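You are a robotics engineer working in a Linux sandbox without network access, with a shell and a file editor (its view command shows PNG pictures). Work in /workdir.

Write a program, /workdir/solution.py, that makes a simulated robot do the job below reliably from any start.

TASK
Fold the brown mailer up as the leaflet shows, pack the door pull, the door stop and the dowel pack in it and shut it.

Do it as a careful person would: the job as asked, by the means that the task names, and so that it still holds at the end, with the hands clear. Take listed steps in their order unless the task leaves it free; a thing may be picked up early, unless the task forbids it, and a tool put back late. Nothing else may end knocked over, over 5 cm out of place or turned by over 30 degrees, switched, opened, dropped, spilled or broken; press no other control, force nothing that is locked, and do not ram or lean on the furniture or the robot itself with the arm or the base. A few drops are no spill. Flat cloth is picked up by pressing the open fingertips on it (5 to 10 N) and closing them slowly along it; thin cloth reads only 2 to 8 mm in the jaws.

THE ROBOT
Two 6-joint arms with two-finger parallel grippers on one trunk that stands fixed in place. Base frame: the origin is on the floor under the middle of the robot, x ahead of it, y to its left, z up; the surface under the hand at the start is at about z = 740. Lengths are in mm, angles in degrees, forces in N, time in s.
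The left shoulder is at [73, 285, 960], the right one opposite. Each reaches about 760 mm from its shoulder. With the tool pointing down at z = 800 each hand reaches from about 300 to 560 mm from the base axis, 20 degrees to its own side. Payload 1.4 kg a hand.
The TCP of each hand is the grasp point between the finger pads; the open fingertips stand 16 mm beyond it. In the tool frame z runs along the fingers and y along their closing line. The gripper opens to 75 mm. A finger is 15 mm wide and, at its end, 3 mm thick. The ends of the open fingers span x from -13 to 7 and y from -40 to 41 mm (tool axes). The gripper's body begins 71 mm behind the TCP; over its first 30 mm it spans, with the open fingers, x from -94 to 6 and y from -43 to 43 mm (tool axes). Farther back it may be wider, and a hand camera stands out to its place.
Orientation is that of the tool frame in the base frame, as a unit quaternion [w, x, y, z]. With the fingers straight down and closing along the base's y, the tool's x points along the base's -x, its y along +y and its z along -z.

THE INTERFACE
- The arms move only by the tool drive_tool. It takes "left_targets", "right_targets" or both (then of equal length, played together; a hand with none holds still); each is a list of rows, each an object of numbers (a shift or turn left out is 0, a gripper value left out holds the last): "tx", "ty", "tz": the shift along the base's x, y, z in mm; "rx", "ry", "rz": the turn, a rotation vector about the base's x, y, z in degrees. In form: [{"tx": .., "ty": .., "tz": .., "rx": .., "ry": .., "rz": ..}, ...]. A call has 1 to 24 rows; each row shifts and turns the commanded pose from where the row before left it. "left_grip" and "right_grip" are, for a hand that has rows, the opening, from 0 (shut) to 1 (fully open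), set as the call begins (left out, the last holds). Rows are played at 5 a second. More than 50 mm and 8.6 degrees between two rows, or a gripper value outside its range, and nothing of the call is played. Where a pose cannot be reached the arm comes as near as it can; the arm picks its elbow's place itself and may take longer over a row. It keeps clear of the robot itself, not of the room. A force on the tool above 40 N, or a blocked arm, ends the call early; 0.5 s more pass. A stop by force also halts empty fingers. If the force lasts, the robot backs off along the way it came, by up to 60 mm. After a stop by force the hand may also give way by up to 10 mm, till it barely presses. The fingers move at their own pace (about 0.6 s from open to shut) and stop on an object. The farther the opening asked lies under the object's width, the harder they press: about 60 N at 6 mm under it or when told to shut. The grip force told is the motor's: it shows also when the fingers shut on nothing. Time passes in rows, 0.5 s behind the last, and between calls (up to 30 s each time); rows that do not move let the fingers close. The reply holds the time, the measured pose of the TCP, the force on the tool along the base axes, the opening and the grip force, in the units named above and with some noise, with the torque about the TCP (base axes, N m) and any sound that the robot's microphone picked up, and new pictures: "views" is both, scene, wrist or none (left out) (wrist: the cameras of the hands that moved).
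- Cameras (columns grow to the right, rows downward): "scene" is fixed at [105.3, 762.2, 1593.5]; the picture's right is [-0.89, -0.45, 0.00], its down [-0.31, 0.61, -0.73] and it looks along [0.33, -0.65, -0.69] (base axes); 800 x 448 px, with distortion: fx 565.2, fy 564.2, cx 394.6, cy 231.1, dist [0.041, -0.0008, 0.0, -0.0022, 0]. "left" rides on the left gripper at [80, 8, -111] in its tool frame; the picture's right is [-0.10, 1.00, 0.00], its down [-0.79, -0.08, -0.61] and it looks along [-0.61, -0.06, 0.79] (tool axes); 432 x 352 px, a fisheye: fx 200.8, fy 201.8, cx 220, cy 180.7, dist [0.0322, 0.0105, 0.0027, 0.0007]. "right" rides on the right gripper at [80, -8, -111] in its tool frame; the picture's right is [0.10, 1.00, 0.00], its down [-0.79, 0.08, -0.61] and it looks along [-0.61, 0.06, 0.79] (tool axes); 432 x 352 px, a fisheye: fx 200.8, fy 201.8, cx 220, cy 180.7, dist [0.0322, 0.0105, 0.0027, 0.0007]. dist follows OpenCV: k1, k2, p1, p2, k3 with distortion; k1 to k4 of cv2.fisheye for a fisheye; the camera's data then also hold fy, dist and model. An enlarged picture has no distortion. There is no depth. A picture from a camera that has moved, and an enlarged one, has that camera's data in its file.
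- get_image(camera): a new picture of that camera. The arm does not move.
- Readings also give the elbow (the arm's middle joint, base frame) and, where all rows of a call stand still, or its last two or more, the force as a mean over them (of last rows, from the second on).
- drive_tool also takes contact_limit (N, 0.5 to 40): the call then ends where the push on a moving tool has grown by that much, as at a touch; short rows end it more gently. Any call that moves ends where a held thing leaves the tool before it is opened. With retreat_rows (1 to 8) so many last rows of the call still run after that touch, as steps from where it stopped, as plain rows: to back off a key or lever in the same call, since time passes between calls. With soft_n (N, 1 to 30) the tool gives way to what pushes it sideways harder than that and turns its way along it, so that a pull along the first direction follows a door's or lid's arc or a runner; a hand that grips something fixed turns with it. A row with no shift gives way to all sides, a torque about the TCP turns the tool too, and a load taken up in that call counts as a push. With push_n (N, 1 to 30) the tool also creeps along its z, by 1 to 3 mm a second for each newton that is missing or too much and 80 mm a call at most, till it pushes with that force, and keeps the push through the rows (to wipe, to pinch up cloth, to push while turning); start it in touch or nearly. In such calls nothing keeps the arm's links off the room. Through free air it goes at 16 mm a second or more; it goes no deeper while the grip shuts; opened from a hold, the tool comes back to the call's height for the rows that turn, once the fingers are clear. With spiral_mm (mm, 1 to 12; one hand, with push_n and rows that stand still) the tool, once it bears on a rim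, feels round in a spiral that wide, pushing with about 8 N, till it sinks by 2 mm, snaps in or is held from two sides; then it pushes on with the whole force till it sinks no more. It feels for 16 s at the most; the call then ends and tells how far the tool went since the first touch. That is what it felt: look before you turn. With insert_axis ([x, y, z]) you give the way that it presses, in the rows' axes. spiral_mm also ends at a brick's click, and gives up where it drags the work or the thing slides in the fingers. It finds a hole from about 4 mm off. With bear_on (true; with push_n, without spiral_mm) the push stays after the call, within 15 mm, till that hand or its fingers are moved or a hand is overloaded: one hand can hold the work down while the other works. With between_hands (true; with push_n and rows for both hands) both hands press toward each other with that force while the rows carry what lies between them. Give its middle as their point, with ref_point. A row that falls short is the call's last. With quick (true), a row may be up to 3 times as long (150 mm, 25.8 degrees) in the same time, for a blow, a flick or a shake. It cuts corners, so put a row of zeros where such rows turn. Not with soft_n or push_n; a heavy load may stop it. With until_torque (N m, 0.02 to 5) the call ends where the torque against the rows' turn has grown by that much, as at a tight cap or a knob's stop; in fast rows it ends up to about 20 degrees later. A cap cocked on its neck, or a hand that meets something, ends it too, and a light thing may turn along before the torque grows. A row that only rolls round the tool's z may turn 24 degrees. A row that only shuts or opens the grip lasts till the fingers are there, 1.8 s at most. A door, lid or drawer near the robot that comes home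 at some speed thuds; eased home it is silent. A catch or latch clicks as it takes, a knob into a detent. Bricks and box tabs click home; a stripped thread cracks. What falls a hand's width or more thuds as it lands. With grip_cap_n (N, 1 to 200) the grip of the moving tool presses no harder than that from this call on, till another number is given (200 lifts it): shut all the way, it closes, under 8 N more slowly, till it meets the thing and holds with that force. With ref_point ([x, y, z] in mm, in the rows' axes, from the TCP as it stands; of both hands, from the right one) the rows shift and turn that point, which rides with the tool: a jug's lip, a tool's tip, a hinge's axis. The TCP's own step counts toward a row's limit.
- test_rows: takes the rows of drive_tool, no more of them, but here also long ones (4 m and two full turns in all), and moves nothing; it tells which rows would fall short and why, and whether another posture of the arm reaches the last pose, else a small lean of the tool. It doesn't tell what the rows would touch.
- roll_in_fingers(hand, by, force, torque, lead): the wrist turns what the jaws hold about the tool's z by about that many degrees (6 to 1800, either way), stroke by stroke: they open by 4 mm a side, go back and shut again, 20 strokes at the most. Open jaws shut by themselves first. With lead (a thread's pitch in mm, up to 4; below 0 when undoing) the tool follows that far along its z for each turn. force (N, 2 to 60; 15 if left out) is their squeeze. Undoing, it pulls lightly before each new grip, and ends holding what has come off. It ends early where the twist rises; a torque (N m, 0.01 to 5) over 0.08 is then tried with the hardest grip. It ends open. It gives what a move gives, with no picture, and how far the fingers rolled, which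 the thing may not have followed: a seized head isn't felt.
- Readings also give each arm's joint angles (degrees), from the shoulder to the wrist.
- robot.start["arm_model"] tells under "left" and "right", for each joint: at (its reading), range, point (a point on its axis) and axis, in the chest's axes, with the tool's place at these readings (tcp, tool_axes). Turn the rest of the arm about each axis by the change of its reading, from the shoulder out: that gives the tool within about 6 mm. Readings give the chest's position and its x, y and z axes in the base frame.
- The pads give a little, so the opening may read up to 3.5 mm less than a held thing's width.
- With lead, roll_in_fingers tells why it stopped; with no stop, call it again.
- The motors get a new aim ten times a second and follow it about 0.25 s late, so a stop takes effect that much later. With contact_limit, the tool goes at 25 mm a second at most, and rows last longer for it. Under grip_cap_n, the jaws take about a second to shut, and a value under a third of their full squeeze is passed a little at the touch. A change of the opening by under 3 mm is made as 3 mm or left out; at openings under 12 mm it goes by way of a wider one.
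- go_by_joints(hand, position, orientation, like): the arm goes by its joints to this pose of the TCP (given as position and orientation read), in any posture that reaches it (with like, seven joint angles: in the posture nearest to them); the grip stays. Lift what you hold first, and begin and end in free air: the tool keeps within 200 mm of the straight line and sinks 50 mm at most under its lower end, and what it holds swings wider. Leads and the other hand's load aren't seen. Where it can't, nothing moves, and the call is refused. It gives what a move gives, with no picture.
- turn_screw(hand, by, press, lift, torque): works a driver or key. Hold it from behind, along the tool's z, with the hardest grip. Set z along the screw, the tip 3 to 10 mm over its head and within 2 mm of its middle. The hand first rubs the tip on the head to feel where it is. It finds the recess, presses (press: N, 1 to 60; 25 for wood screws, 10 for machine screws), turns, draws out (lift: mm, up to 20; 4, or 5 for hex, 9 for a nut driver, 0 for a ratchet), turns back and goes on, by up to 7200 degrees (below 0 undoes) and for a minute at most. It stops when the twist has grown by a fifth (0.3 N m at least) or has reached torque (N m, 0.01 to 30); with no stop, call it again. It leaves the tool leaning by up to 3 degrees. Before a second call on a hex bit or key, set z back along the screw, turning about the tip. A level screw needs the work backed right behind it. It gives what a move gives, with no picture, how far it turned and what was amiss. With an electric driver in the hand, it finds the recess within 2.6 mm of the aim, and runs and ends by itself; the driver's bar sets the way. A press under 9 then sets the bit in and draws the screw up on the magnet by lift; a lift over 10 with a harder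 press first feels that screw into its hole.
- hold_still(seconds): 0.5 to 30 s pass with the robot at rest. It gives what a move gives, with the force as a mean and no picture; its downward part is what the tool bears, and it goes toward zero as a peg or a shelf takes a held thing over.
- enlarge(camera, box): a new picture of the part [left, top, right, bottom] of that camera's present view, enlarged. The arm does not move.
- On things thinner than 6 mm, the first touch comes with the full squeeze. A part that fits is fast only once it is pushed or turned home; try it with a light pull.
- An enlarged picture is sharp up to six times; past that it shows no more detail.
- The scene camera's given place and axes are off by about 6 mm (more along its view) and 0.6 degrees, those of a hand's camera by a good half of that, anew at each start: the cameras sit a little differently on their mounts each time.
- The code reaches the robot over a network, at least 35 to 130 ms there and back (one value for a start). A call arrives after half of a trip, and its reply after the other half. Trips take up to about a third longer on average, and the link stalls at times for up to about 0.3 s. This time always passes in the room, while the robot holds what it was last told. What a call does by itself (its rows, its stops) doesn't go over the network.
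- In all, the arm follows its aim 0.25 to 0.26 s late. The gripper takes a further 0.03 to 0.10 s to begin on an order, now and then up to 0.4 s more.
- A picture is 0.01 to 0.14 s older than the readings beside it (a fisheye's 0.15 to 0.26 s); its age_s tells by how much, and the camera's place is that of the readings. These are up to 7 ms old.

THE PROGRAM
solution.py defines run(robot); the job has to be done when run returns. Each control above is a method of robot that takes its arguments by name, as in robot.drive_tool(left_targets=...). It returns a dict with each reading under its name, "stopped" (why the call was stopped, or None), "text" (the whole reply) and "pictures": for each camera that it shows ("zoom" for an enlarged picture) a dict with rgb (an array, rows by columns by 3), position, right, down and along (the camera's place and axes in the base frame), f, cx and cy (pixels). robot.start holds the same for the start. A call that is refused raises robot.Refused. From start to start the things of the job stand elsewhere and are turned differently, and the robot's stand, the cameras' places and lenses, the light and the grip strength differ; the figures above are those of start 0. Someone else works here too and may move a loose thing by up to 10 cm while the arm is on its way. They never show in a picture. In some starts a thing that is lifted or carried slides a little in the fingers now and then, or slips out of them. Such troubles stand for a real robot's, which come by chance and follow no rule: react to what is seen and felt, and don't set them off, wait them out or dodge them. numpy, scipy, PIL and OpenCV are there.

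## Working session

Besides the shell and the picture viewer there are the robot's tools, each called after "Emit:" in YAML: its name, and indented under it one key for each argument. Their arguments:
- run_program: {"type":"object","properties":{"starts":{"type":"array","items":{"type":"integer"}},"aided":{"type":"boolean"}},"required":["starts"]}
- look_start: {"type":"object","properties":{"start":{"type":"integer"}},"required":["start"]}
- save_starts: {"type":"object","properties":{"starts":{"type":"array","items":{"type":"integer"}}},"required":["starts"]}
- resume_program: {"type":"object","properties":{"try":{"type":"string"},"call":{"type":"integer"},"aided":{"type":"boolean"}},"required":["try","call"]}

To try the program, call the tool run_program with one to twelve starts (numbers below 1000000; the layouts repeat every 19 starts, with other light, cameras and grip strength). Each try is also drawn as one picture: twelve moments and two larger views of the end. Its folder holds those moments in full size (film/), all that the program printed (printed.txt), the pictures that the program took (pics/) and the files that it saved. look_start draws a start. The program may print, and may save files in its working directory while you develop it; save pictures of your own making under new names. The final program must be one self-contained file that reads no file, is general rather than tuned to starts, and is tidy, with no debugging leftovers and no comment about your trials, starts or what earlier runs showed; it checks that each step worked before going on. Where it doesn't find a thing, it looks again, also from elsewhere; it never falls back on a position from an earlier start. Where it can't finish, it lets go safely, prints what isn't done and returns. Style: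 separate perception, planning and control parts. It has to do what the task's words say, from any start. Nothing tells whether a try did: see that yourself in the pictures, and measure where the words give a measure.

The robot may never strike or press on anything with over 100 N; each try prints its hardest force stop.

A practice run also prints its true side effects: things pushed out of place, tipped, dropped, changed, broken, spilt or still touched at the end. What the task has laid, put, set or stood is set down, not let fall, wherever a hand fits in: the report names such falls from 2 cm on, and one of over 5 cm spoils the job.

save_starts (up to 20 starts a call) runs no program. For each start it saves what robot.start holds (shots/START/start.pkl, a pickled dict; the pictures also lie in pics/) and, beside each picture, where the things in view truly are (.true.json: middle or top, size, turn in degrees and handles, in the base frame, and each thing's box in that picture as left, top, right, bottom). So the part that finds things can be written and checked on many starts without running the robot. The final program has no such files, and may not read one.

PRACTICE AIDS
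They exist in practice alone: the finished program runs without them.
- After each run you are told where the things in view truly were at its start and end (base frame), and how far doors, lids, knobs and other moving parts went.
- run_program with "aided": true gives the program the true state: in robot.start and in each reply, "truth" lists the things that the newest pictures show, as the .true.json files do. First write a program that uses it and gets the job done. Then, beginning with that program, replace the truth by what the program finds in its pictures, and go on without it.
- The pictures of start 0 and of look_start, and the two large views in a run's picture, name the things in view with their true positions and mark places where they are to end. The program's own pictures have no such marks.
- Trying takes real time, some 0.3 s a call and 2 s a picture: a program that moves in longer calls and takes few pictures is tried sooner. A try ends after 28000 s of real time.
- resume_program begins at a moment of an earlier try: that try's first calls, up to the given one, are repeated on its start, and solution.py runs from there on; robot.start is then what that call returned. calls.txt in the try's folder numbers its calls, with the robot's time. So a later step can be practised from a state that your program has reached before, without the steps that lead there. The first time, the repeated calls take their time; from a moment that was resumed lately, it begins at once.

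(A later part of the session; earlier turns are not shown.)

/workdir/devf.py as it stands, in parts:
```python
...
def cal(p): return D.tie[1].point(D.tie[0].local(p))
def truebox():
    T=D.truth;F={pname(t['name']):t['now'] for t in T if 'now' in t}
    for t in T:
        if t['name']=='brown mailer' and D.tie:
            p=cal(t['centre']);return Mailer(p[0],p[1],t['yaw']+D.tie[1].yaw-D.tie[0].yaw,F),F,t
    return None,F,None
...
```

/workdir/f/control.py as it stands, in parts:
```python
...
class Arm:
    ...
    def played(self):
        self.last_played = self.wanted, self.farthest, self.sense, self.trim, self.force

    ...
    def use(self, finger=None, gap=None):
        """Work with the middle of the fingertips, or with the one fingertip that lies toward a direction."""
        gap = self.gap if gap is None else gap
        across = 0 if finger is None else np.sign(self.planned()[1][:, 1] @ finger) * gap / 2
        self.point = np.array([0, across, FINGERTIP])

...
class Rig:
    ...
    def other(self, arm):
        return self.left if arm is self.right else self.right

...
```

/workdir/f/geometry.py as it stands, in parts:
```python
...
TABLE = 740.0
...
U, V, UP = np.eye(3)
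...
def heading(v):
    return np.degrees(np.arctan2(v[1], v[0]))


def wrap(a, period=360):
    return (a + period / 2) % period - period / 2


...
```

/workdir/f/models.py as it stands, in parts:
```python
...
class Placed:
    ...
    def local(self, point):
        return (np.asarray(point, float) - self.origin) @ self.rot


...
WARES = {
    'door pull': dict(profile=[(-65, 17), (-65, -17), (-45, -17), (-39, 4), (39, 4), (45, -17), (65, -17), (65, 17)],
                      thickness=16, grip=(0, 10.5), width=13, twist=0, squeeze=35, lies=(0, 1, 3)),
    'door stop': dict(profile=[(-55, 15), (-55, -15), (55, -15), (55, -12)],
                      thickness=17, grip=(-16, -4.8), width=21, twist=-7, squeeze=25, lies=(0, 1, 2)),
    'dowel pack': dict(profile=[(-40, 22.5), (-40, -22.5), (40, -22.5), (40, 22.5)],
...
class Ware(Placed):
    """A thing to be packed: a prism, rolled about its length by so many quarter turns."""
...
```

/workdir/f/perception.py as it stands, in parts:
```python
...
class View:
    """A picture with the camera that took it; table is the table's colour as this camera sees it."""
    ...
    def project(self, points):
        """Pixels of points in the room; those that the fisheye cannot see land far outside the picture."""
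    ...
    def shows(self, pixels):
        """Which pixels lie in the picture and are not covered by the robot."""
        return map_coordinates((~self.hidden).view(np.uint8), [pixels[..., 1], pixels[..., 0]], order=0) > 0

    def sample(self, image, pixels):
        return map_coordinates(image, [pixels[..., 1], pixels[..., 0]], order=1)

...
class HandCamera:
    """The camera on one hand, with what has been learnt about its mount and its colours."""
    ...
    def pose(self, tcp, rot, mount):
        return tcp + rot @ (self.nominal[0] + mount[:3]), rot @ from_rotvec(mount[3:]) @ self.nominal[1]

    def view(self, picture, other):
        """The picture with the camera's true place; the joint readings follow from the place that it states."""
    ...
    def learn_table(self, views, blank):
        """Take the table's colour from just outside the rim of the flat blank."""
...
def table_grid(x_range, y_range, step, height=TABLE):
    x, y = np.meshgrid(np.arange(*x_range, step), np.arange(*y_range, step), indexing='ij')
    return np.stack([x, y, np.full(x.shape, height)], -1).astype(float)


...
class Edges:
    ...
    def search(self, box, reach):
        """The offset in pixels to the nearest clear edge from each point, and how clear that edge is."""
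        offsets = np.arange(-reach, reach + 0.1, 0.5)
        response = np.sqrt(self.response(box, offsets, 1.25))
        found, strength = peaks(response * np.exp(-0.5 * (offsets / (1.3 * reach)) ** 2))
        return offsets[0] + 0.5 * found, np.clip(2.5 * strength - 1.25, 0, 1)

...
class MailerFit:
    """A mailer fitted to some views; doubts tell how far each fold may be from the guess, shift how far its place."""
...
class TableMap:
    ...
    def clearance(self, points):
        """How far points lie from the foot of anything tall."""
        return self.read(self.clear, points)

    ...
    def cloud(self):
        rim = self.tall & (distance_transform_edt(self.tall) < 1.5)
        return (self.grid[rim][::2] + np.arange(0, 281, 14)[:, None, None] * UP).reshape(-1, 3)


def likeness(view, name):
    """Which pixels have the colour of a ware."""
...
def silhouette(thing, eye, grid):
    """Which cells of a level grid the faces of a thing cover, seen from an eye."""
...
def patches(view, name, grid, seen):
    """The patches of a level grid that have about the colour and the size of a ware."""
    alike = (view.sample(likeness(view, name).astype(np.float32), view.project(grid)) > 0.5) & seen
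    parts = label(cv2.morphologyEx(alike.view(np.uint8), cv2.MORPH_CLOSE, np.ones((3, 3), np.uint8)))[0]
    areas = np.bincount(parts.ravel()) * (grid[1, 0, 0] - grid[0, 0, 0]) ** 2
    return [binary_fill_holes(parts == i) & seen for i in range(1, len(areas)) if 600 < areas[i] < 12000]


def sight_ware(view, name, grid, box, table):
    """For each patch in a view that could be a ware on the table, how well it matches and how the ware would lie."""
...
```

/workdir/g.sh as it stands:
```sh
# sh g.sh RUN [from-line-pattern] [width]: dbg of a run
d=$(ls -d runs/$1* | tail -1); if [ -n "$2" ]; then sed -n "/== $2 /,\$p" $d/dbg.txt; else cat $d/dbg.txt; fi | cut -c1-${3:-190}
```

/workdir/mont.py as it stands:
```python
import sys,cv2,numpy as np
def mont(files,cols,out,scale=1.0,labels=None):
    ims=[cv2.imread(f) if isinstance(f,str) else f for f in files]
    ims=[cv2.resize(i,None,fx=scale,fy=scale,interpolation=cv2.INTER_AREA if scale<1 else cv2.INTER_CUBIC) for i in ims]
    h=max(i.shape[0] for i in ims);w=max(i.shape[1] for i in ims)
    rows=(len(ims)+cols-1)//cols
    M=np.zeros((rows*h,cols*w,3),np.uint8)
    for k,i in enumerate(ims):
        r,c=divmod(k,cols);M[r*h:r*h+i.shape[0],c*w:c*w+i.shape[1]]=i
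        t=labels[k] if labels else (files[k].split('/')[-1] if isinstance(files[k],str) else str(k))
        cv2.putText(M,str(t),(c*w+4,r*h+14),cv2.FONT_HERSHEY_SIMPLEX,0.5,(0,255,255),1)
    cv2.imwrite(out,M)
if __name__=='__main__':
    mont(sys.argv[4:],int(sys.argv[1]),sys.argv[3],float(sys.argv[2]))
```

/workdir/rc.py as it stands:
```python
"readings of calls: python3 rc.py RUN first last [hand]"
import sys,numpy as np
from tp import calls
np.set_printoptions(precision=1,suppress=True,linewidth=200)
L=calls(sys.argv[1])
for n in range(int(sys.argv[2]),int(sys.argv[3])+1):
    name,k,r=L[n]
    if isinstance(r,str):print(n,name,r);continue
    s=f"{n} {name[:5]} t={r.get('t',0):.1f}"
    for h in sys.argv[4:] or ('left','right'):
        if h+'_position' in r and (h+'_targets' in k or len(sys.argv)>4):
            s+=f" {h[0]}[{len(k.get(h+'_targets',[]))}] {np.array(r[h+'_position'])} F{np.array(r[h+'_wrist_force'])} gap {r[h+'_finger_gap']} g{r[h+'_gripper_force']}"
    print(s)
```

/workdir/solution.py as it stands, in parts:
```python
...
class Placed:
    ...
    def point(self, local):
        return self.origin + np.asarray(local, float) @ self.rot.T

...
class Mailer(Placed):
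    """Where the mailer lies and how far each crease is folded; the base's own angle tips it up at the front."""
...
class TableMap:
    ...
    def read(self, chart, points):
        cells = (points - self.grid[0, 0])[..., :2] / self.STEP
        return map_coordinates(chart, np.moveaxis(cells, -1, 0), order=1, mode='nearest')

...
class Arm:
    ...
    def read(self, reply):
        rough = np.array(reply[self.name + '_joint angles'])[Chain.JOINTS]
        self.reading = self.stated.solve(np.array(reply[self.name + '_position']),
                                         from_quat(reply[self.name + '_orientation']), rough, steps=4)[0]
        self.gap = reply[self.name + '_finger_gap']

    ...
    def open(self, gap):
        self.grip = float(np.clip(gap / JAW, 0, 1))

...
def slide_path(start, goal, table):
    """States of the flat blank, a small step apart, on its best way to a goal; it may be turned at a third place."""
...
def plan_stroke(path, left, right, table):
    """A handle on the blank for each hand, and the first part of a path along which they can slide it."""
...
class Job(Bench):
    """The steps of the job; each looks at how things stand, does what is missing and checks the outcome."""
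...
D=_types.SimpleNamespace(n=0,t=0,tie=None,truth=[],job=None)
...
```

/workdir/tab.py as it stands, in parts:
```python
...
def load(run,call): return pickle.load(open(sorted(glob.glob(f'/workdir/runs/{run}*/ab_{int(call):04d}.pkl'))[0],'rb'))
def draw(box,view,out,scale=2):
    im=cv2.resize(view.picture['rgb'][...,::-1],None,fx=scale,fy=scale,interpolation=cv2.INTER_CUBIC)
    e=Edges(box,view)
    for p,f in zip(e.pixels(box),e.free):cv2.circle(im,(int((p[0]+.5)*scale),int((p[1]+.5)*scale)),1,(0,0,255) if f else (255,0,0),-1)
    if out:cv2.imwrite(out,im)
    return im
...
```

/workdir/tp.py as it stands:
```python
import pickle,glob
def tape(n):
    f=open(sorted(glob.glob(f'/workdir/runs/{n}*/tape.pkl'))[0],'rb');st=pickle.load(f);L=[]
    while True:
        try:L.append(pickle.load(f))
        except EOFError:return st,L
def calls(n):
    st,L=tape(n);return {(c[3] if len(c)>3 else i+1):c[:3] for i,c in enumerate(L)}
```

View /workdir/tmp/m.png

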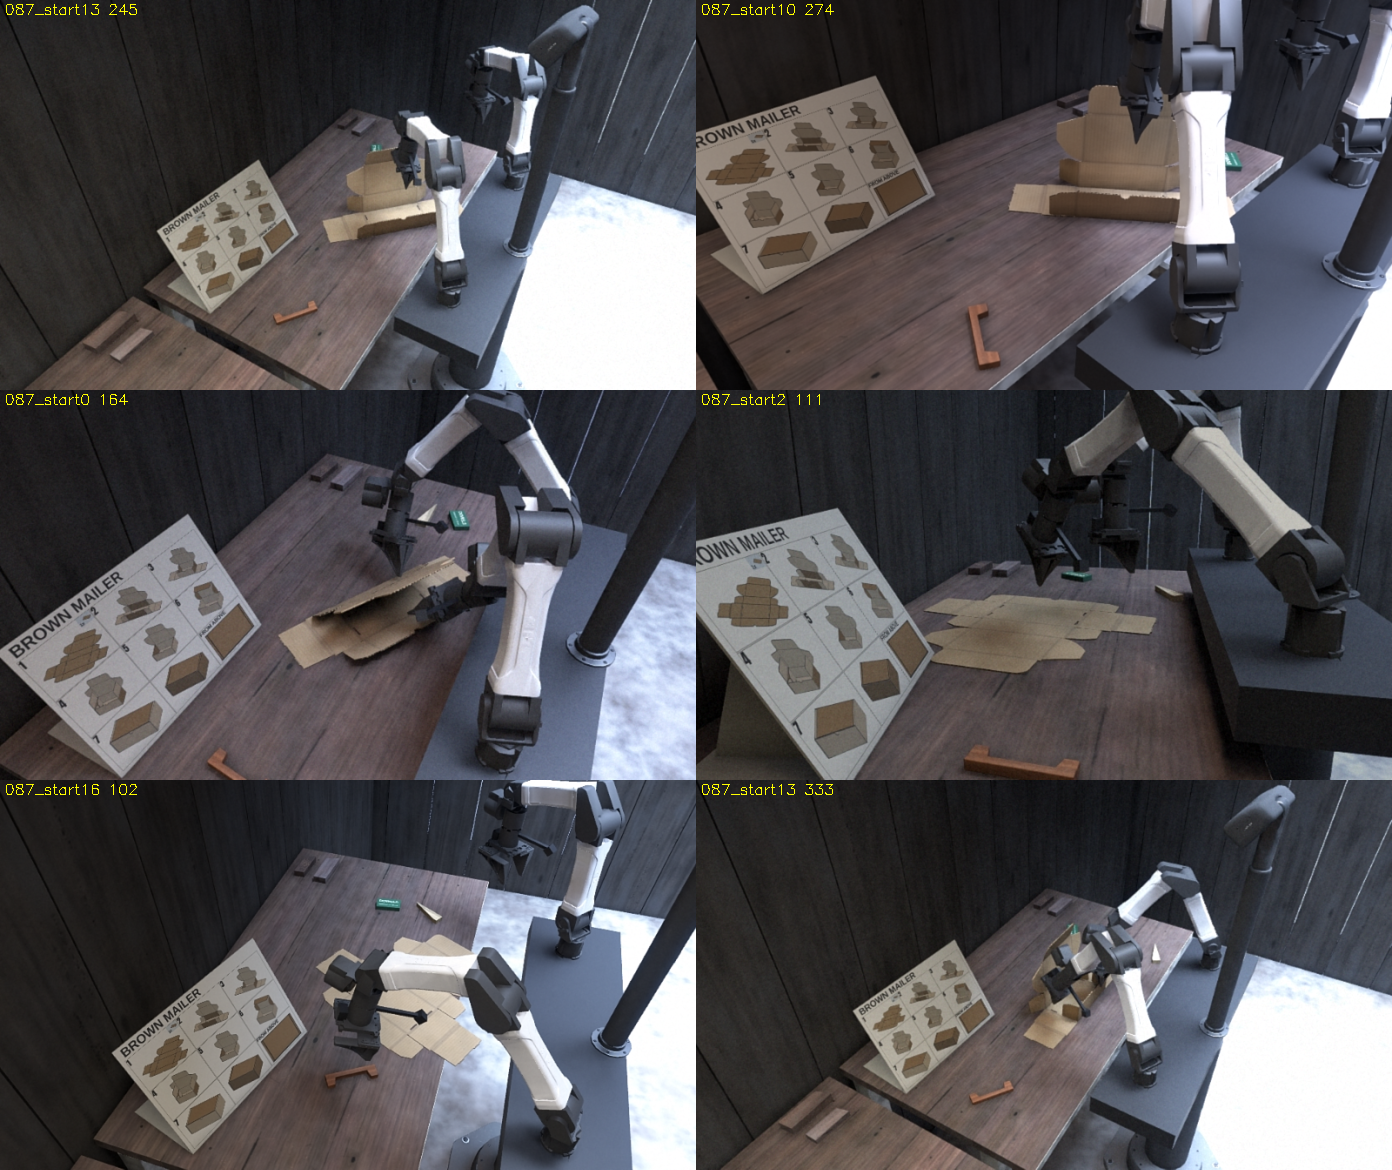

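```bash
cd /workdir; cat > ov.py <<'EOF'
"overlay of the refit: python3 ov.py cols scale RUN:call ..."
import sys
from tab import *
from mont import mont
ims=[];lab=[]
for a in sys.argv[3:]:
    run,c=a.split(':');box,views,doubts,shift,(tb,F)=load(run,c)
    fit=MailerFit(box,views,{k:v for k,v in doubts.items() if v},shift)
    ims.append(draw(fit.box,fit.views[-1],None,float(sys.argv[2])));lab.append(a)
mont(ims,int(sys.argv[1]),'/workdir/tmp/m.png',1,lab)
EOF
python3 ov.py 2 1.6 087_start13:232 087_start13:244 087_start13:312 087_start10:260 087_start10:377 087_start0:160
```

```text
(no output)
```

View /workdir/tmp/m.png

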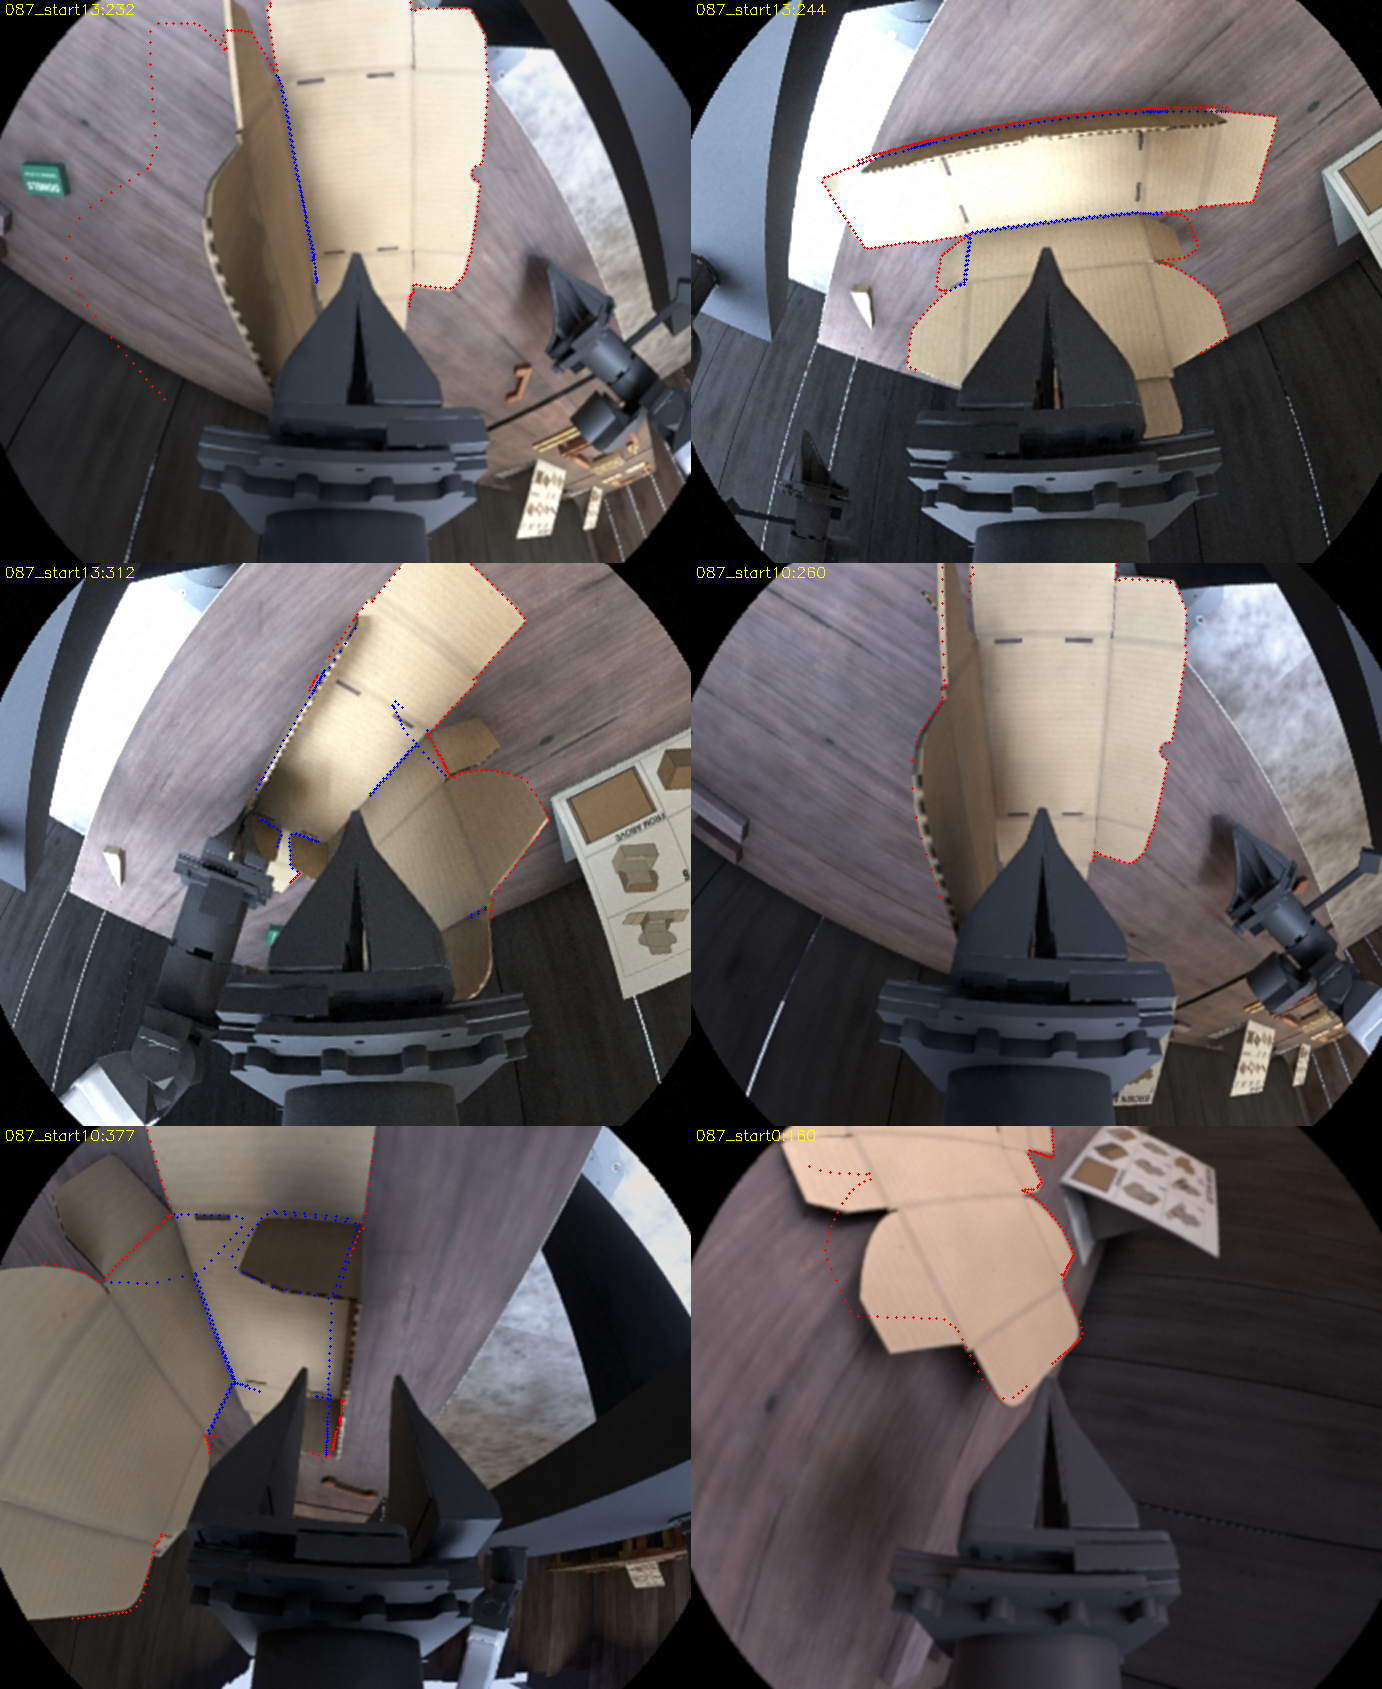

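```bash
cd /workdir; cat > t_y.py <<'EOF'
from tab import *
from mont import mont
ims=[];lab=[]
for a in '087_start13:232 087_start13:244 087_start13:312 087_start10:260 087_start10:377 087_start0:160 087_start0:188 087_start2:105 087_start10:335'.split():
    run,c=a.split(':');box,views,doubts,shift,(tb,F)=load(run,c);v=views[-1]
    y=np.clip((v.yellowness+.1)/.4,0,1);im=cv2.applyColorMap((255*y).astype(np.uint8),cv2.COLORMAP_JET);im[v.hidden]//=4
    ims.append(im);lab.append(a)
mont(ims,3,'/workdir/tmp/m.png',1,lab)
EOF
python3 t_y.py; ls runs/08[67]*/ab_* | wc -l
```

```text
127
```

View /workdir/tmp/m.png

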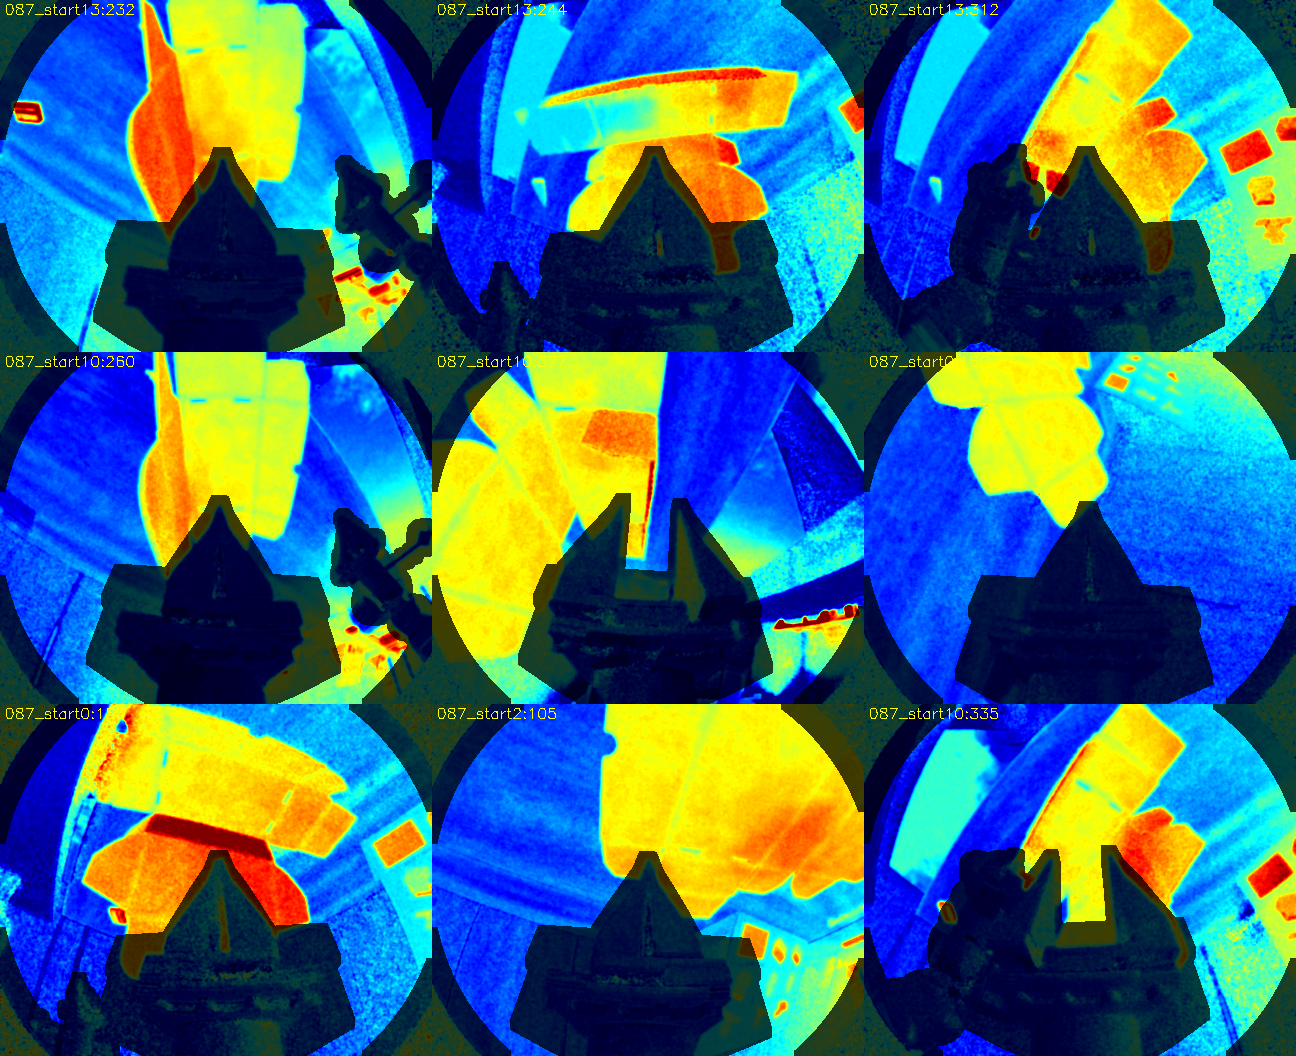

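```bash
cd /workdir; python3 rc.py 087_start2 102 110 left right | cut -c1-170; cat > ck.py <<'EOF'
"load a checkpoint offline"
import sys,glob,pickle,types
g={'__name__':'x'};exec(compile(open('/workdir/solution.py').read(),'s','exec'),g);globals().update({k:v for k,v in g.items() if k!='__name__'})
def job(run,step):
    n,b=pickle.load(open(sorted(glob.glob(f'/workdir/runs/{run}*/ck_{step:02d}.pkl'))[0],'rb'));d,D.tie=pickle.loads(b)
    j=Job.__new__(Job);j.__dict__.update(d);return j
EOF
python3 - <<'EOF'
from ck import *
j=job('087_start2',5);box=Mailer(376,-40,21);goal=j.layout.spots['walls'];print(goal.origin,goal.yaw)
path=slide_path(box,goal,j.table);h,p=plan_stroke(path,*j.arms,j.table);print(len(path),len(p),h)
for b in p[::6]+[p[-1]]:print(b.origin[:2],round(b.yaw),b.point(h)[:,:2].ravel())
EOF
sh g.sh 087_start13 2 170 | sed -n '/== 5/q;p' | grep -v ' tip ' | grep -v '  true'
```

```text
102 drive t=224.2 l[0] [250.  481.6 977.7] F[ 1.   0.2 -0.6] gap 21.0 g0.1 r[9] [464.9 -93.5 829.6] F[0.2 0.3 1.3] gap 0.0 g27.0
103 drive t=228.3 l[18] [287.2  26.6 830.5] F[1.5 0.2 1.1] gap 0.0 g0.0 r[0] [465.7 -93.2 827.4] F[0.8 0.8 1.1] gap 0.0 g27.1
104 hold_ t=229.5 l[0] [287.3  26.2 829.8] F[-0.2  0.3  0.6] gap 0.0 g0.0 r[0] [465.6 -93.2 827.3] F[ 1.3 -0.4  1.1] gap 0.0 g26.9
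105 get_i t=0.0
106 drive t=232.7 l[12] [284.7  27.1 761. ] F[ 1.5  0.7 12.4] gap 0.0 g0.1 r[12] [465.5 -95.1 759.8] F[-0.2  0.8 11.8] gap 0.0 g26.9
107 drive t=238.1 l[24] [ 354.7 -103.   764.8] F[-3.5 -5.3 11.5] gap 0.0 g0.0 r[24] [ 511.5 -278.   759.4] F[7.  2.7 7.7] gap 0.0 g27.2
108 drive t=243.5 l[24] [437.5 -65.4 765.4] F[-6.7  4.4 14. ] gap 0.0 g0.1 r[24] [ 374.3 -281.6  755.6] F[ 6.3 -3.8  5.8] gap 0.0 g26.8
109 drive t=247.6 l[18] [484.6 -90.4 766.1] F[-5.4  5.5  9.9] gap 0.0 g0.1 r[18] [ 291.5 -189.6  755.3] F[ 2.5 -3.7  3. ] gap 0.0 g27.4
110 drive t=249.6 l[7] [482.7 -89.2 852.5] F[-0.5  0.9 -0.1] gap 0.0 g0.1 r[7] [ 302.3 -189.3  851.5] F[-0.8 -0.2 -1. ] gap 0.0 g27.0
[400. -85. 740.] -142
85 62 [[-60.  95.   3.]
 [ 60. -90.   3.]]
[376. -40.] 21 [ 285.9   27.2  464.3 -102.5]
[ 404.5 -101.9] 21 [ 314.4  -34.7  492.7 -164.4]
[ 433.  -163.8] 21 [ 342.9  -96.7  521.2 -226.4]
[ 441.3 -196.7] 14 [ 360.6 -118.4  520.7 -270. ]
[ 429. -198.] -1 [ 371.  -101.7  487.  -289.3]
[ 416.7 -196.1] -16 [ 385.3  -88.2  449.5 -299.2]
[ 405.4 -191.2] -31 [ 402.6  -78.9  410.7 -299.2]
[ 395.7 -183.5] -46 [ 421.7  -74.2  373.2 -289.3]
[ 388.2 -173.6] -60 [ 441.4  -74.6  339.4 -270.2]
[ 383.6 -162.2] -75 [ 460.3  -80.   311.7 -243. ]
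[ 382.  -149.9] -90 [ 477.1  -90.1  291.9 -209.7]
[ 382.  -147.8] -93 [ 479.7  -92.2  289.4 -203.7]
[161] == 2 move the door pull out of the way  t=354 cpu=11
[165] ware door pull 491 406 -90 lie 0 d [6.8 3.4] 3.9
[165] transfer left door pull cost 5 end -1 tilt 18 lean 0 put 0 to 450 482 55
[180] == 3 move the door stop out of the way  t=398 cpu=13
[180] == 4 move the dowel pack out of the way  t=398 cpu=13
[181]  TRUE 389 -43 -131.4 tilt 0 
```

```bash
cd /workdir; sh g.sh 087_start13 0 200 | sed -n '/== 2/q;p' | grep -v '  true'; cat x6.py | head -30 | cut -c1-260; cat > t_sl.py <<'EOF'
from ck import *
from tp import calls
def strokes(run,step=5):
    j=job(run,step);L=calls(run);import re
    ns=sorted(int(f[-8:-4]) for f in glob.glob(f'/workdir/runs/{run}/ab_*'))
    txt=open(f'/workdir/runs/{run}/dbg.txt').read();a,b=[int(re.search(rf'\[(\d+)\] == {s} ',txt)[1]) if f'== {s} ' in txt else 10**6 for s in(5,6)]
    def tips(n):
        out=[]
        for arm in j.arms:arm.read(L[n][2]);arm.use();p,r=arm.chain.pose(arm.reading);out.append((p+16*r[:,2],np.degrees(np.arccos(-r[2,2]))))
        return out
    def tb(n):D.truth=L[n][2]['truth'];return truebox()[0]
    for n in [n for n in ns if a<n<=b]:
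        if n+2 in L and 'left_targets' in L[n+1][1] and 'right_targets' in L[n+1][1]:
            m=n+2
            while len(L[m+1][1].get('left_targets',[]))>8 or len(L[m][1]['left_targets'])==24:m+=1
            k=m
            while L[k][0]!='get_image':k+=1
            b0,b1=tb(n),tb(k);t0,t1=tips(n+1),tips(m)
            print(run,n,'turn',round(wrap(b1.yaw-b0.yaw)),'planned',round(wrap(heading(t1[0][0]-t1[1][0])-heading(t0[0][0]-t0[1][0]))),'shift',b1.origin[:2]-b0.origin[:2])
            for i in(0,1):print('   ',b0.local(t0[i][0])[:2],'->',b1.local(t1[i][0])[:2],'lean',round(t0[i][1]),round(t1[i][1]))
for r in sys.argv[1:]:strokes(r)
EOF
python3 t_sl.py 087_start0 087_start10 087_start2
```

```text
[0] == 0 find the mailer  t=0 cpu=0
[47] tie [-1.6 -0.1  0. ] -0.4
[47] == 1 look over the table  t=94 cpu=3
[87] SETBACK the door stop is not to be found ['new:2525', 'look_round:1926', 'locate:1769']
[87]  l tip [-293.9 -444.8  215.5] err [-1.2 -1.  -4.4] [-0.2 -0.5  0. ] gap 75.0
[87]  r tip [412.1 178.6 217.5] err [-0.3  0.9 -2.5] [-0.3 -0.  -0.5] gap 75.0
[88]  TRUE 389 -43 -131.4 tilt 0 
[134] SETBACK the door stop is not to be found ['new:2525', 'look_round:1926', 'locate:1769']
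[134]  l tip [-294.3 -442.9  216.1] err [-1.5  0.9 -3.9] [-0.2 -0.4  0.2] gap 75.0
[134]  r tip [412.1 177.9 218.4] err [-0.4  0.2 -1.5] [-0.4  0.1 -0.3] gap 75.0
[135]  TRUE 389 -43 -131.4 tilt 0 
[161] spots walls(400,-40,-136) ws(440,0,-90) handover(522,15,-86) tuck(582,-180,-70) Lbe(425,0,-74) Lside(440,-20,-92) Rbe(425,0,-106) Rside(440,20,-88) table [ 215.8 -651.4] [922.1 641.3] {'door pul
EAR=lambda s:[(-25,150,s*102,6,0,0),(0,150,s*102,6,0,0),(50,150,s*102,6,.8,7),(90,148,s*101,6,1.2,3),(148,147,s*98,3,2,-6)]
FEH=[(0,hand(168,40,-20)),(70,hand(180,42,-20)),(145,hand(189,45,10))]
BEH=[(0,hand(190,30,55)),(70,hand(145,40,60)),(145,hand(130,52,50))]
def slide(H,handles,goal):
    box=H.box;spin=wrap(goal.yaw-box.yaw);count=1+int(max(abs(spin)/2.5,np.linalg.norm(goal.origin-box.origin)/12))
    way=[Mailer(*(box.origin+f*(goal.origin-box.origin))[:2],box.yaw+f*spin,box.folds) for f in np.linspace(0,1,count+1)]
    some=[way[0],way[count//2],way[-1]];trees=[cKDTree(b.cloud()) for b in some];rots={}
    for arm,h in zip(H.arms,handles):
        arm.use();arm.open(0);best=None
        for lean in(0,-25,25):
            for tilt in(5,20,35):
                for roll in(0,-45,45):
                    az=heading(some[1].point(h)-arm.chain.points[0]);rot=turn(slope(az,0),lean)@leaning(az,tilt,roll);s=[]
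                    for b,T in zip(some,trees):
                        q,e=arm.posture(b.point(h),rot);s.append(min(arm.room(q,T,beyond=45),2*arm.margin(q)-e,22))
                    s=min(s)-.1*(abs(lean)+tilt)-.02*abs(roll)
                    if best is None or s>best[0]:best=s,rot,(lean,tilt,roll)
        say(best[0],best[2]);rots[arm]=best[1];H.hold(arm,h,box.rot.T@best[1],force=9,height=70)
    for a,b in zip(way,way[1:]):
        for arm,h in zip(H.arms,handles):arm.line(b.point(h),force=-9*UP+5*unit(b.point(h)-a.point(h)),speed=1e3)
    H.go(still=1);H.box=way[-1]
    for arm in H.arms:H.show(arm);arm.line(force=NO_FORCE,rows=3);arm.line(arm.planned()[0]+110*UP)
    H.go();H.look('left')
def part2(robot):
    H=part1(robot);L,R=H.arms
    H.rest(R);slide(H,[(-205,0,3),(205,0,3)],Mailer(410,0,-90));H.rest(L)
    H.pinch(R,np.array([186,0,3]),U,-V,55,skew=20);H.look('right')
    H.travel(R,H.box.point((250,-40,130)),H.box.rot@hand(170,60,45));H.go()
    H.hold(L,(-45,-5,3),hand(40,58,-30));H.show(L);H.look('right')
    for name,s,K in(('right front ear',-1,FEH),('right back ear',1,BEH)):
087_start0 105 turn -36 planned -49 shift [68.6 36.4]
    [-214.6   -2.8] -> [-252.7   55.4] lean 2 25
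    [ 45.5 278.8] -> [ 68.2 278.1] lean 31 27
087_start0 115 turn -8 planned -12 shift [16.3 17.9]
    [-65.2 -90.7] -> [-85.7 -82.7] lean 9 10
    [ 47.5 279.7] -> [ 51.6 278.5] lean 28 26
087_start10 162 turn 40 planned 64 shift [ -52.2 -164.2]
    [ 60.9 -87.2] -> [103.5  12.1] lean 9 10
    [-42.6 281.7] -> [-105.9  267.2] lean 10 20
087_start10 173 turn 23 planned 31 shift [ 13.2 -50.9]
    [ 63.8 -89.2] -> [ 79.9 -70.3] lean 5 11
    [-44.1 284.7] -> [-74.9 281.8] lean 18 37
087_start10 183 turn 5 planned 8 shift [ 2. -8.]
    [ 64.9 -92.4] -> [ 70.7 -86.9] lean 10 11
    [-42.5 281.8] -> [-53.6 277.5] lean 33 37
087_start2 105 turn -28 planned -116 shift [ 123.1 -113.9]
    [-63.4  96.6] -> [-16.5  59.4] lean 8 35
    [ 60.5 -94.2] -> [-206.4  -71.9] lean 17 2
```

```bash
cd /workdir; cat >> ck.py <<'EOF'
from tp import calls
def view_at(j,L,n):
    m=n
    while 'left_position' not in L[m][2]:m-=1
    for a in j.arms:a.read(L[m][2]);a.sense=np.zeros(6);a.played()
    name=L[n][1]['camera'];a=getattr(j,name);D.truth=L[n][2].get('truth',[])
    return j.cameras[a].view(L[n][2]['pictures'][name],j.other(a))
EOF
cat > t_w.py <<'EOF'
from ck import *
from mont import mont
ims=[];lab=[]
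for run,step,name,ns in (('087_start13',2,'door stop',(58,60,62,64)),('087_start16',2,'door pull',(71,73)),('087_start10',2,'door pull',(71,73))):
    j=job(run,step);L=calls(run)
    for n in ns:
        while L[n][0]!='get_image':n+=1
        v=view_at(j,L,n);im=v.picture['rgb'][...,::-1].copy();m=likeness(v,name)&~v.hidden
        cs=cv2.findContours(m.astype(np.uint8),cv2.RETR_LIST,cv2.CHAIN_APPROX_NONE)[0];cv2.drawContours(im,cs,-1,(0,255,0),1);ims.append(im);lab.append(f'{run} {n}')
        t=[t for t in D.truth if t['name']==name]
        if t:
            w=Ware(name,*cal(t[0]['centre'])[:2],0);p=v.project(w.origin+8*UP)
            print(n,p,'y,r',v.sample(v.yellowness,p[None]).round(3).tolist(),v.sample(v.redness,p[None]).round(3).tolist())
            for step_,half in((3,150),(1.25,190)):
                grid=table_grid((w.x-half,w.x+half),(w.y-half,w.y+half),step_,TABLE+8);seen=v.shows(v.project(grid))
                print('   ',step_,[(p.sum()*step_**2) for p in patches(v,name,grid,seen)],[(round(s,2),x.origin[:2],x.lie,round(j.table.clearance(x.cloud()).min())) for s,x in sight_ware(v,name,grid,j.box,j.table)])
mont(ims,3,'/workdir/tmp/m.png',1,lab)
EOF
python3 t_w.py
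```

```text
60 [322.2 -11.2] y,r [0.0] [0.0]
    3 [] []
    1.25 [np.float64(2989.0625), np.float64(809.375), np.float64(4676.5625)] []
60 [322.2 -11.2] y,r [0.0] [0.0]
    3 [] []
    1.25 [np.float64(2989.0625), np.float64(809.375), np.float64(4676.5625)] []
64 [209.6 -44.2] y,r [0.0] [0.0]
    3 [np.int64(855)] []
    1.25 [np.float64(6654.6875)] []
71 [224.8 116.3] y,r [0.02800000086426735] [0.008999999612569809]
    3 [] []
    1.25 [] []
73 [223.5 118.2] y,r [0.014999999664723873] [0.028999999165534973]
    3 [np.int64(621)] []
    1.25 [np.float64(10915.625)] []
71 [220.5 110.6] y,r [0.032999999821186066] [0.02500000037252903]
    3 [] []
    1.25 [] []
73 [214.9 114.5] y,r [0.07400000095367432] [0.06499999761581421]
    3 [] []
    1.25 [] []
```

View /workdir/tmp/m.png

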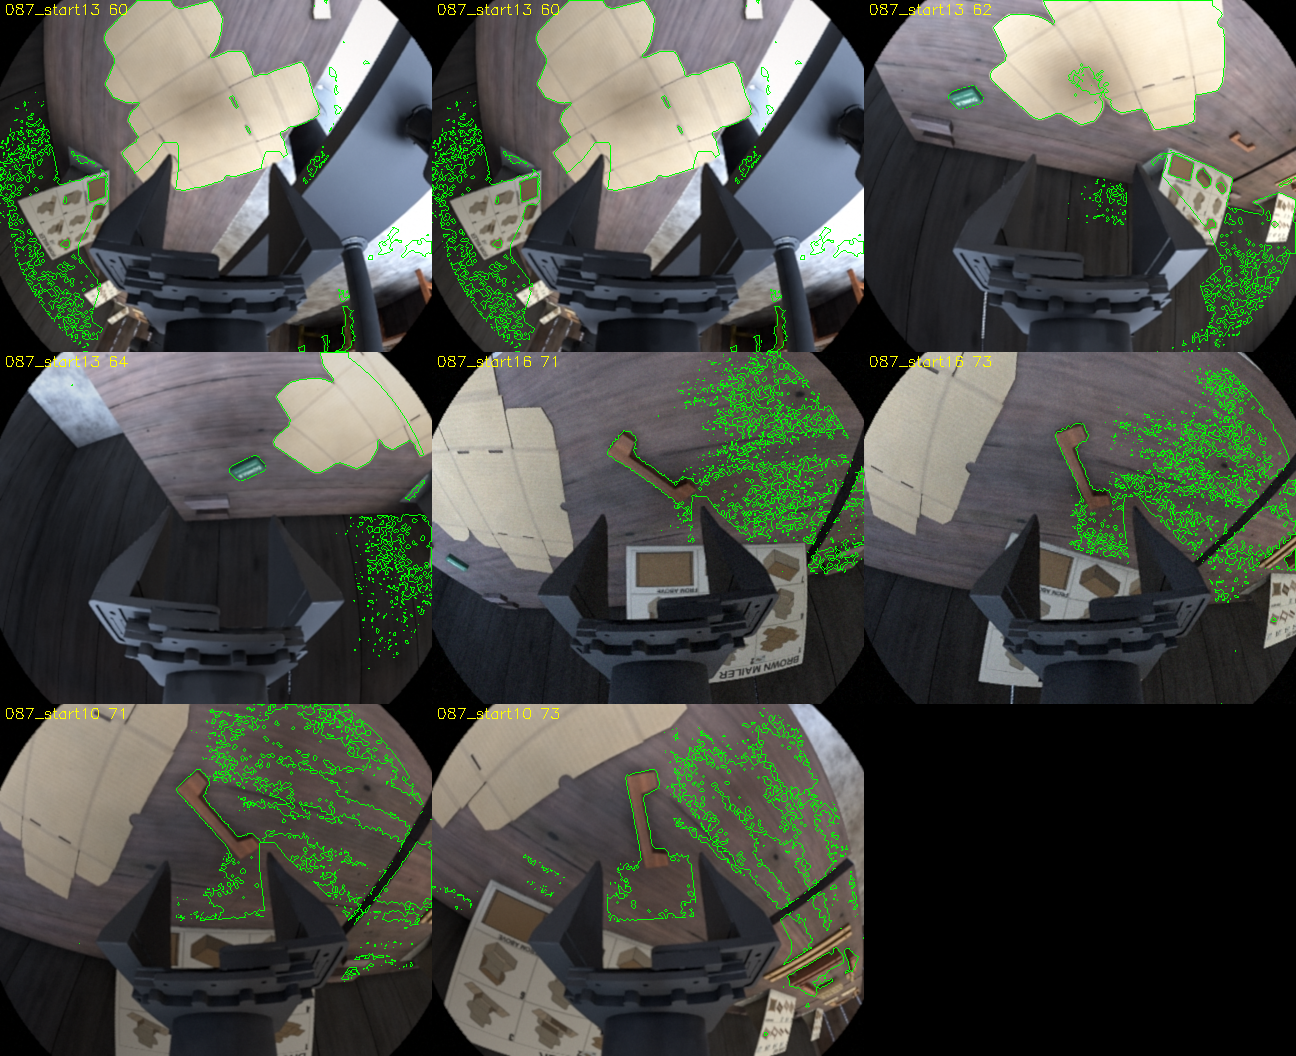

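```bash
cd /workdir; cat tmap.py | cut -c1-220; python3 - <<'EOF'
import json,glob
t=json.load(open('shots/13/pics/000_scene.true.json'))
t=t if isinstance(t,list) else t.get('things',t)
for x in t:
    if 'mailer' not in x['name']:print({k:v for k,v in x.items()})
EOF
```

```text
from tfit import *
def rundir(s): return f'/workdir/runs/08{4 if s<12 else 5}_start{s}'
def survey(s):
    out,T=pickle.load(open(rundir(s)+'/survey.pkl','rb'));t,c=Mailer(*T[0]),Mailer(*T[1]);things={}
    V=[(o[0],o[1],View(o[2],o[3],o[4],o[5],None)) for o in out]
    for arm in('left','right'):
        cam=HandCamera.__new__(HandCamera);cam.learn_table([v for tag,a,v in V if a==arm and tag=='survey'],c)
        for tag,a,v in V:
            if a==arm:v.table=cam.table
    for o in out:
        for x in o[6] or []:
            if not x['name'].startswith('brown'):things[x['name']]=dict(x,cal=c.point(t.local(x['centre'])),calyaw=x['yaw']+c.yaw-t.yaw)
    return V,c,things
if __name__=='__main__':
    ims=[];import warnings;warnings.simplefilter('ignore');keep={}
    for s in range(19):
        V,b,T=survey(s);t=time.time();S=[v for tag,a,v in V if tag=='survey'];M=TableMap(S,b);t1=time.time()-t;txt='';W={}
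        for n in WARES:
            ws=find_wares(S,n,b,M);w=ws[0] if ws else None;txt+=f" #{len(ws)}";f=lambda w:f"{w.lie} {(w.origin-T[n]['cal'])[:2].round()} {wrap(w.yaw-T[n]['calyaw'],180 if n=='dowel pack' else 360):.0f}"
            txt+=' | '+(f(w) if w else '-')
            if w:
                w=(find_wares([v for tag,a,v in V if tag==n],n,b,M,w)+[None])[0];txt+=' > '+(f(w) if w else '-')
            W[n]=Ware(n,*T[n]['cal'][:2],T[n]['calyaw'])
        keep[s]=M,b,W
        print(s,f'{t1:.1f} {time.time()-t:.1f}s',M.frame.yaw,M.low.round(),M.high.round(),txt)
        A=[]
        for v in S:
            px=v.project(M.grid);im=np.stack([v.sample(v.picture['rgb'][...,k].astype(np.float32),px) for k in range(3)],-1);im[~v.shows(px)]=np.nan;A.append(im)
        im=np.nan_to_num(np.nanmedian(A,0))*1.3;im[np.abs(M.inset(M.grid))<3]=(0,255,0);im[(M.clear>0)&(M.clear<8)]=(255,0,0);ims.append(np.ascontiguousarray(im[::-1,::-1]).clip(0,255).astype(np.uint8))
    sheet(ims,4);pickle.dump(keep,open('/workdir/tmp/maps.pkl','wb'))
{'name': 'door pull', 'centre': [493.0, 400.0, 748.0], 'size': [130.0, 34.0, 16.0], 'yaw': -93.0, 'tilt': 0, 'foot_top_z': [740.0, 756.0], 'box': [329, 312, 367, 350]}
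{'name': 'door stop', 'centre': [296.0, -409.0, 748.0], 'size': [110.0, 30.0, 17.0], 'yaw': -58.0, 'tilt': 0, 'foot_top_z': [740.0, 757.0]}
{'name': 'dowel pack', 'centre': [652.0, -384.0, 748.0], 'size': [80.0, 45.0, 16.0], 'yaw': -60.0, 'tilt': 0, 'foot_top_z': [740.0, 756.0], 'box': [426, 166, 439, 182]}
```

```bash
cd /workdir; cat > wset.py <<'EOF'
from ck import *
def rundir(s): return f'/workdir/runs/08{4 if s<12 else 5}_start{s}'
def survey(s):
    out,T=pickle.load(open(rundir(s)+'/survey.pkl','rb'));t,c=Mailer(*T[0]),Mailer(*T[1]);things={}
    V=[(o[0],o[1],View(o[2],o[3],o[4],o[5],None)) for o in out]
    for arm in('left','right'):
        cam=HandCamera.__new__(HandCamera);cam.learn_table([v for tag,a,v in V if a==arm and tag=='survey'],c)
        for tag,a,v in V:
            if a==arm:v.table=cam.table
    for o in out:
        for x in o[6] or []:
            if x['name'] in WARES:things[x['name']]=Ware(x['name'],*c.point(t.local(x['centre']))[:2],x['yaw']+c.yaw-t.yaw)
    return V,c,things
def extra():
    for run,step,name,ns in (('087_start16',2,'door pull',(71,73)),('087_start10',2,'door pull',(71,73,96)),('087_start13',2,'door pull',(165,)),('087_start2',2,'door pull',(70,)),('087_start10',2,'door stop',(113,)),('087_start10',2,'dowel pack',(127,144))):
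        j=job(run,step);L=calls(run)
        for n in ns:
            v=view_at(j,L,n);t=[t for t in D.truth if t['name']==name][0]
            yield f'{run[4:]}:{n}',v,j.box,j.table,Ware(name,*cal(t['centre'])[:2],t['yaw']+D.tie[1].yaw-D.tie[0].yaw)
if __name__=='__main__':
    R={n:[] for n in WARES}
    def stat(v,w):
        grid=table_grid((w.x-110,w.x+110),(w.y-110,w.y+110),2,TABLE+8);px=v.project(grid);seen=v.shows(px);sh=silhouette(w,v.place,grid);d=distance_transform_edt(~sh)*2;core=distance_transform_edt(sh)*2>4
        if (core&seen).sum()<.8*core.sum() or np.linalg.norm(v.place-w.origin)>600:return
        ring=(d>10)&(d<25)&seen
        R[w.name].append([np.median(v.sample(i,px)[m]) for m in(core&seen,ring) for i in(v.redness,v.yellowness,v.brightness)])
    for s in range(19):
        V,b,T=survey(s)
        for tag,a,v in V:
            for w in T.values():stat(v,w)
    for _,v,b,t,w in extra():stat(v,w)
    np.set_printoptions(precision=2)
    for n,r in R.items():
        r=np.array(r);print(n,len(r),'(r y b | ring r y b | diff)');print(np.percentile(np.c_[r,r[:,:3]-r[:,3:]],[2,15,50,85,98],axis=0))
EOF
python3 wset.py
```

```text
door pull 73 (r y b | ring r y b | diff)
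[[ 0.1   0.08  4.04 -0.01 -0.02  4.39  0.1   0.08 -0.49]
 [ 0.11  0.12  4.48  0.    0.01  4.49  0.1   0.09 -0.05]
 [ 0.13  0.13  4.68  0.02  0.02  4.62  0.12  0.1   0.07]
 [ 0.15  0.14  4.82  0.03  0.04  4.76  0.13  0.11  0.11]
 [ 0.17  0.16  4.96  0.04  0.05  4.89  0.14  0.12  0.17]]
door stop 58 (r y b | ring r y b | diff)
[[-0.13  0.06  4.93 -0.02 -0.09  4.44 -0.13  0.12  0.26]
 [-0.11  0.11  5.22 -0.01 -0.03  4.57 -0.11  0.13  0.51]
 [-0.1   0.12  5.32 -0.   -0.02  4.71 -0.1   0.15  0.63]
 [-0.1   0.14  5.45  0.01 -0.01  4.83 -0.09  0.15  0.71]
 [-0.08  0.14  5.55  0.02 -0.01  4.96 -0.07  0.16  0.8 ]]
dowel pack 79 (r y b | ring r y b | diff)
[[-0.62  0.2   4.2  -0.03 -0.05  4.32 -0.6   0.24 -0.27]
 [-0.58  0.23  4.49 -0.02 -0.02  4.48 -0.57  0.25  0.06]
 [-0.56  0.25  4.9  -0.01 -0.01  4.63 -0.55  0.26  0.28]
 [-0.52  0.27  5.06 -0.   -0.    4.76 -0.51  0.27  0.33]
 [-0.48  0.3   5.19  0.02  0.02  4.92 -0.47  0.28  0.37]]
```

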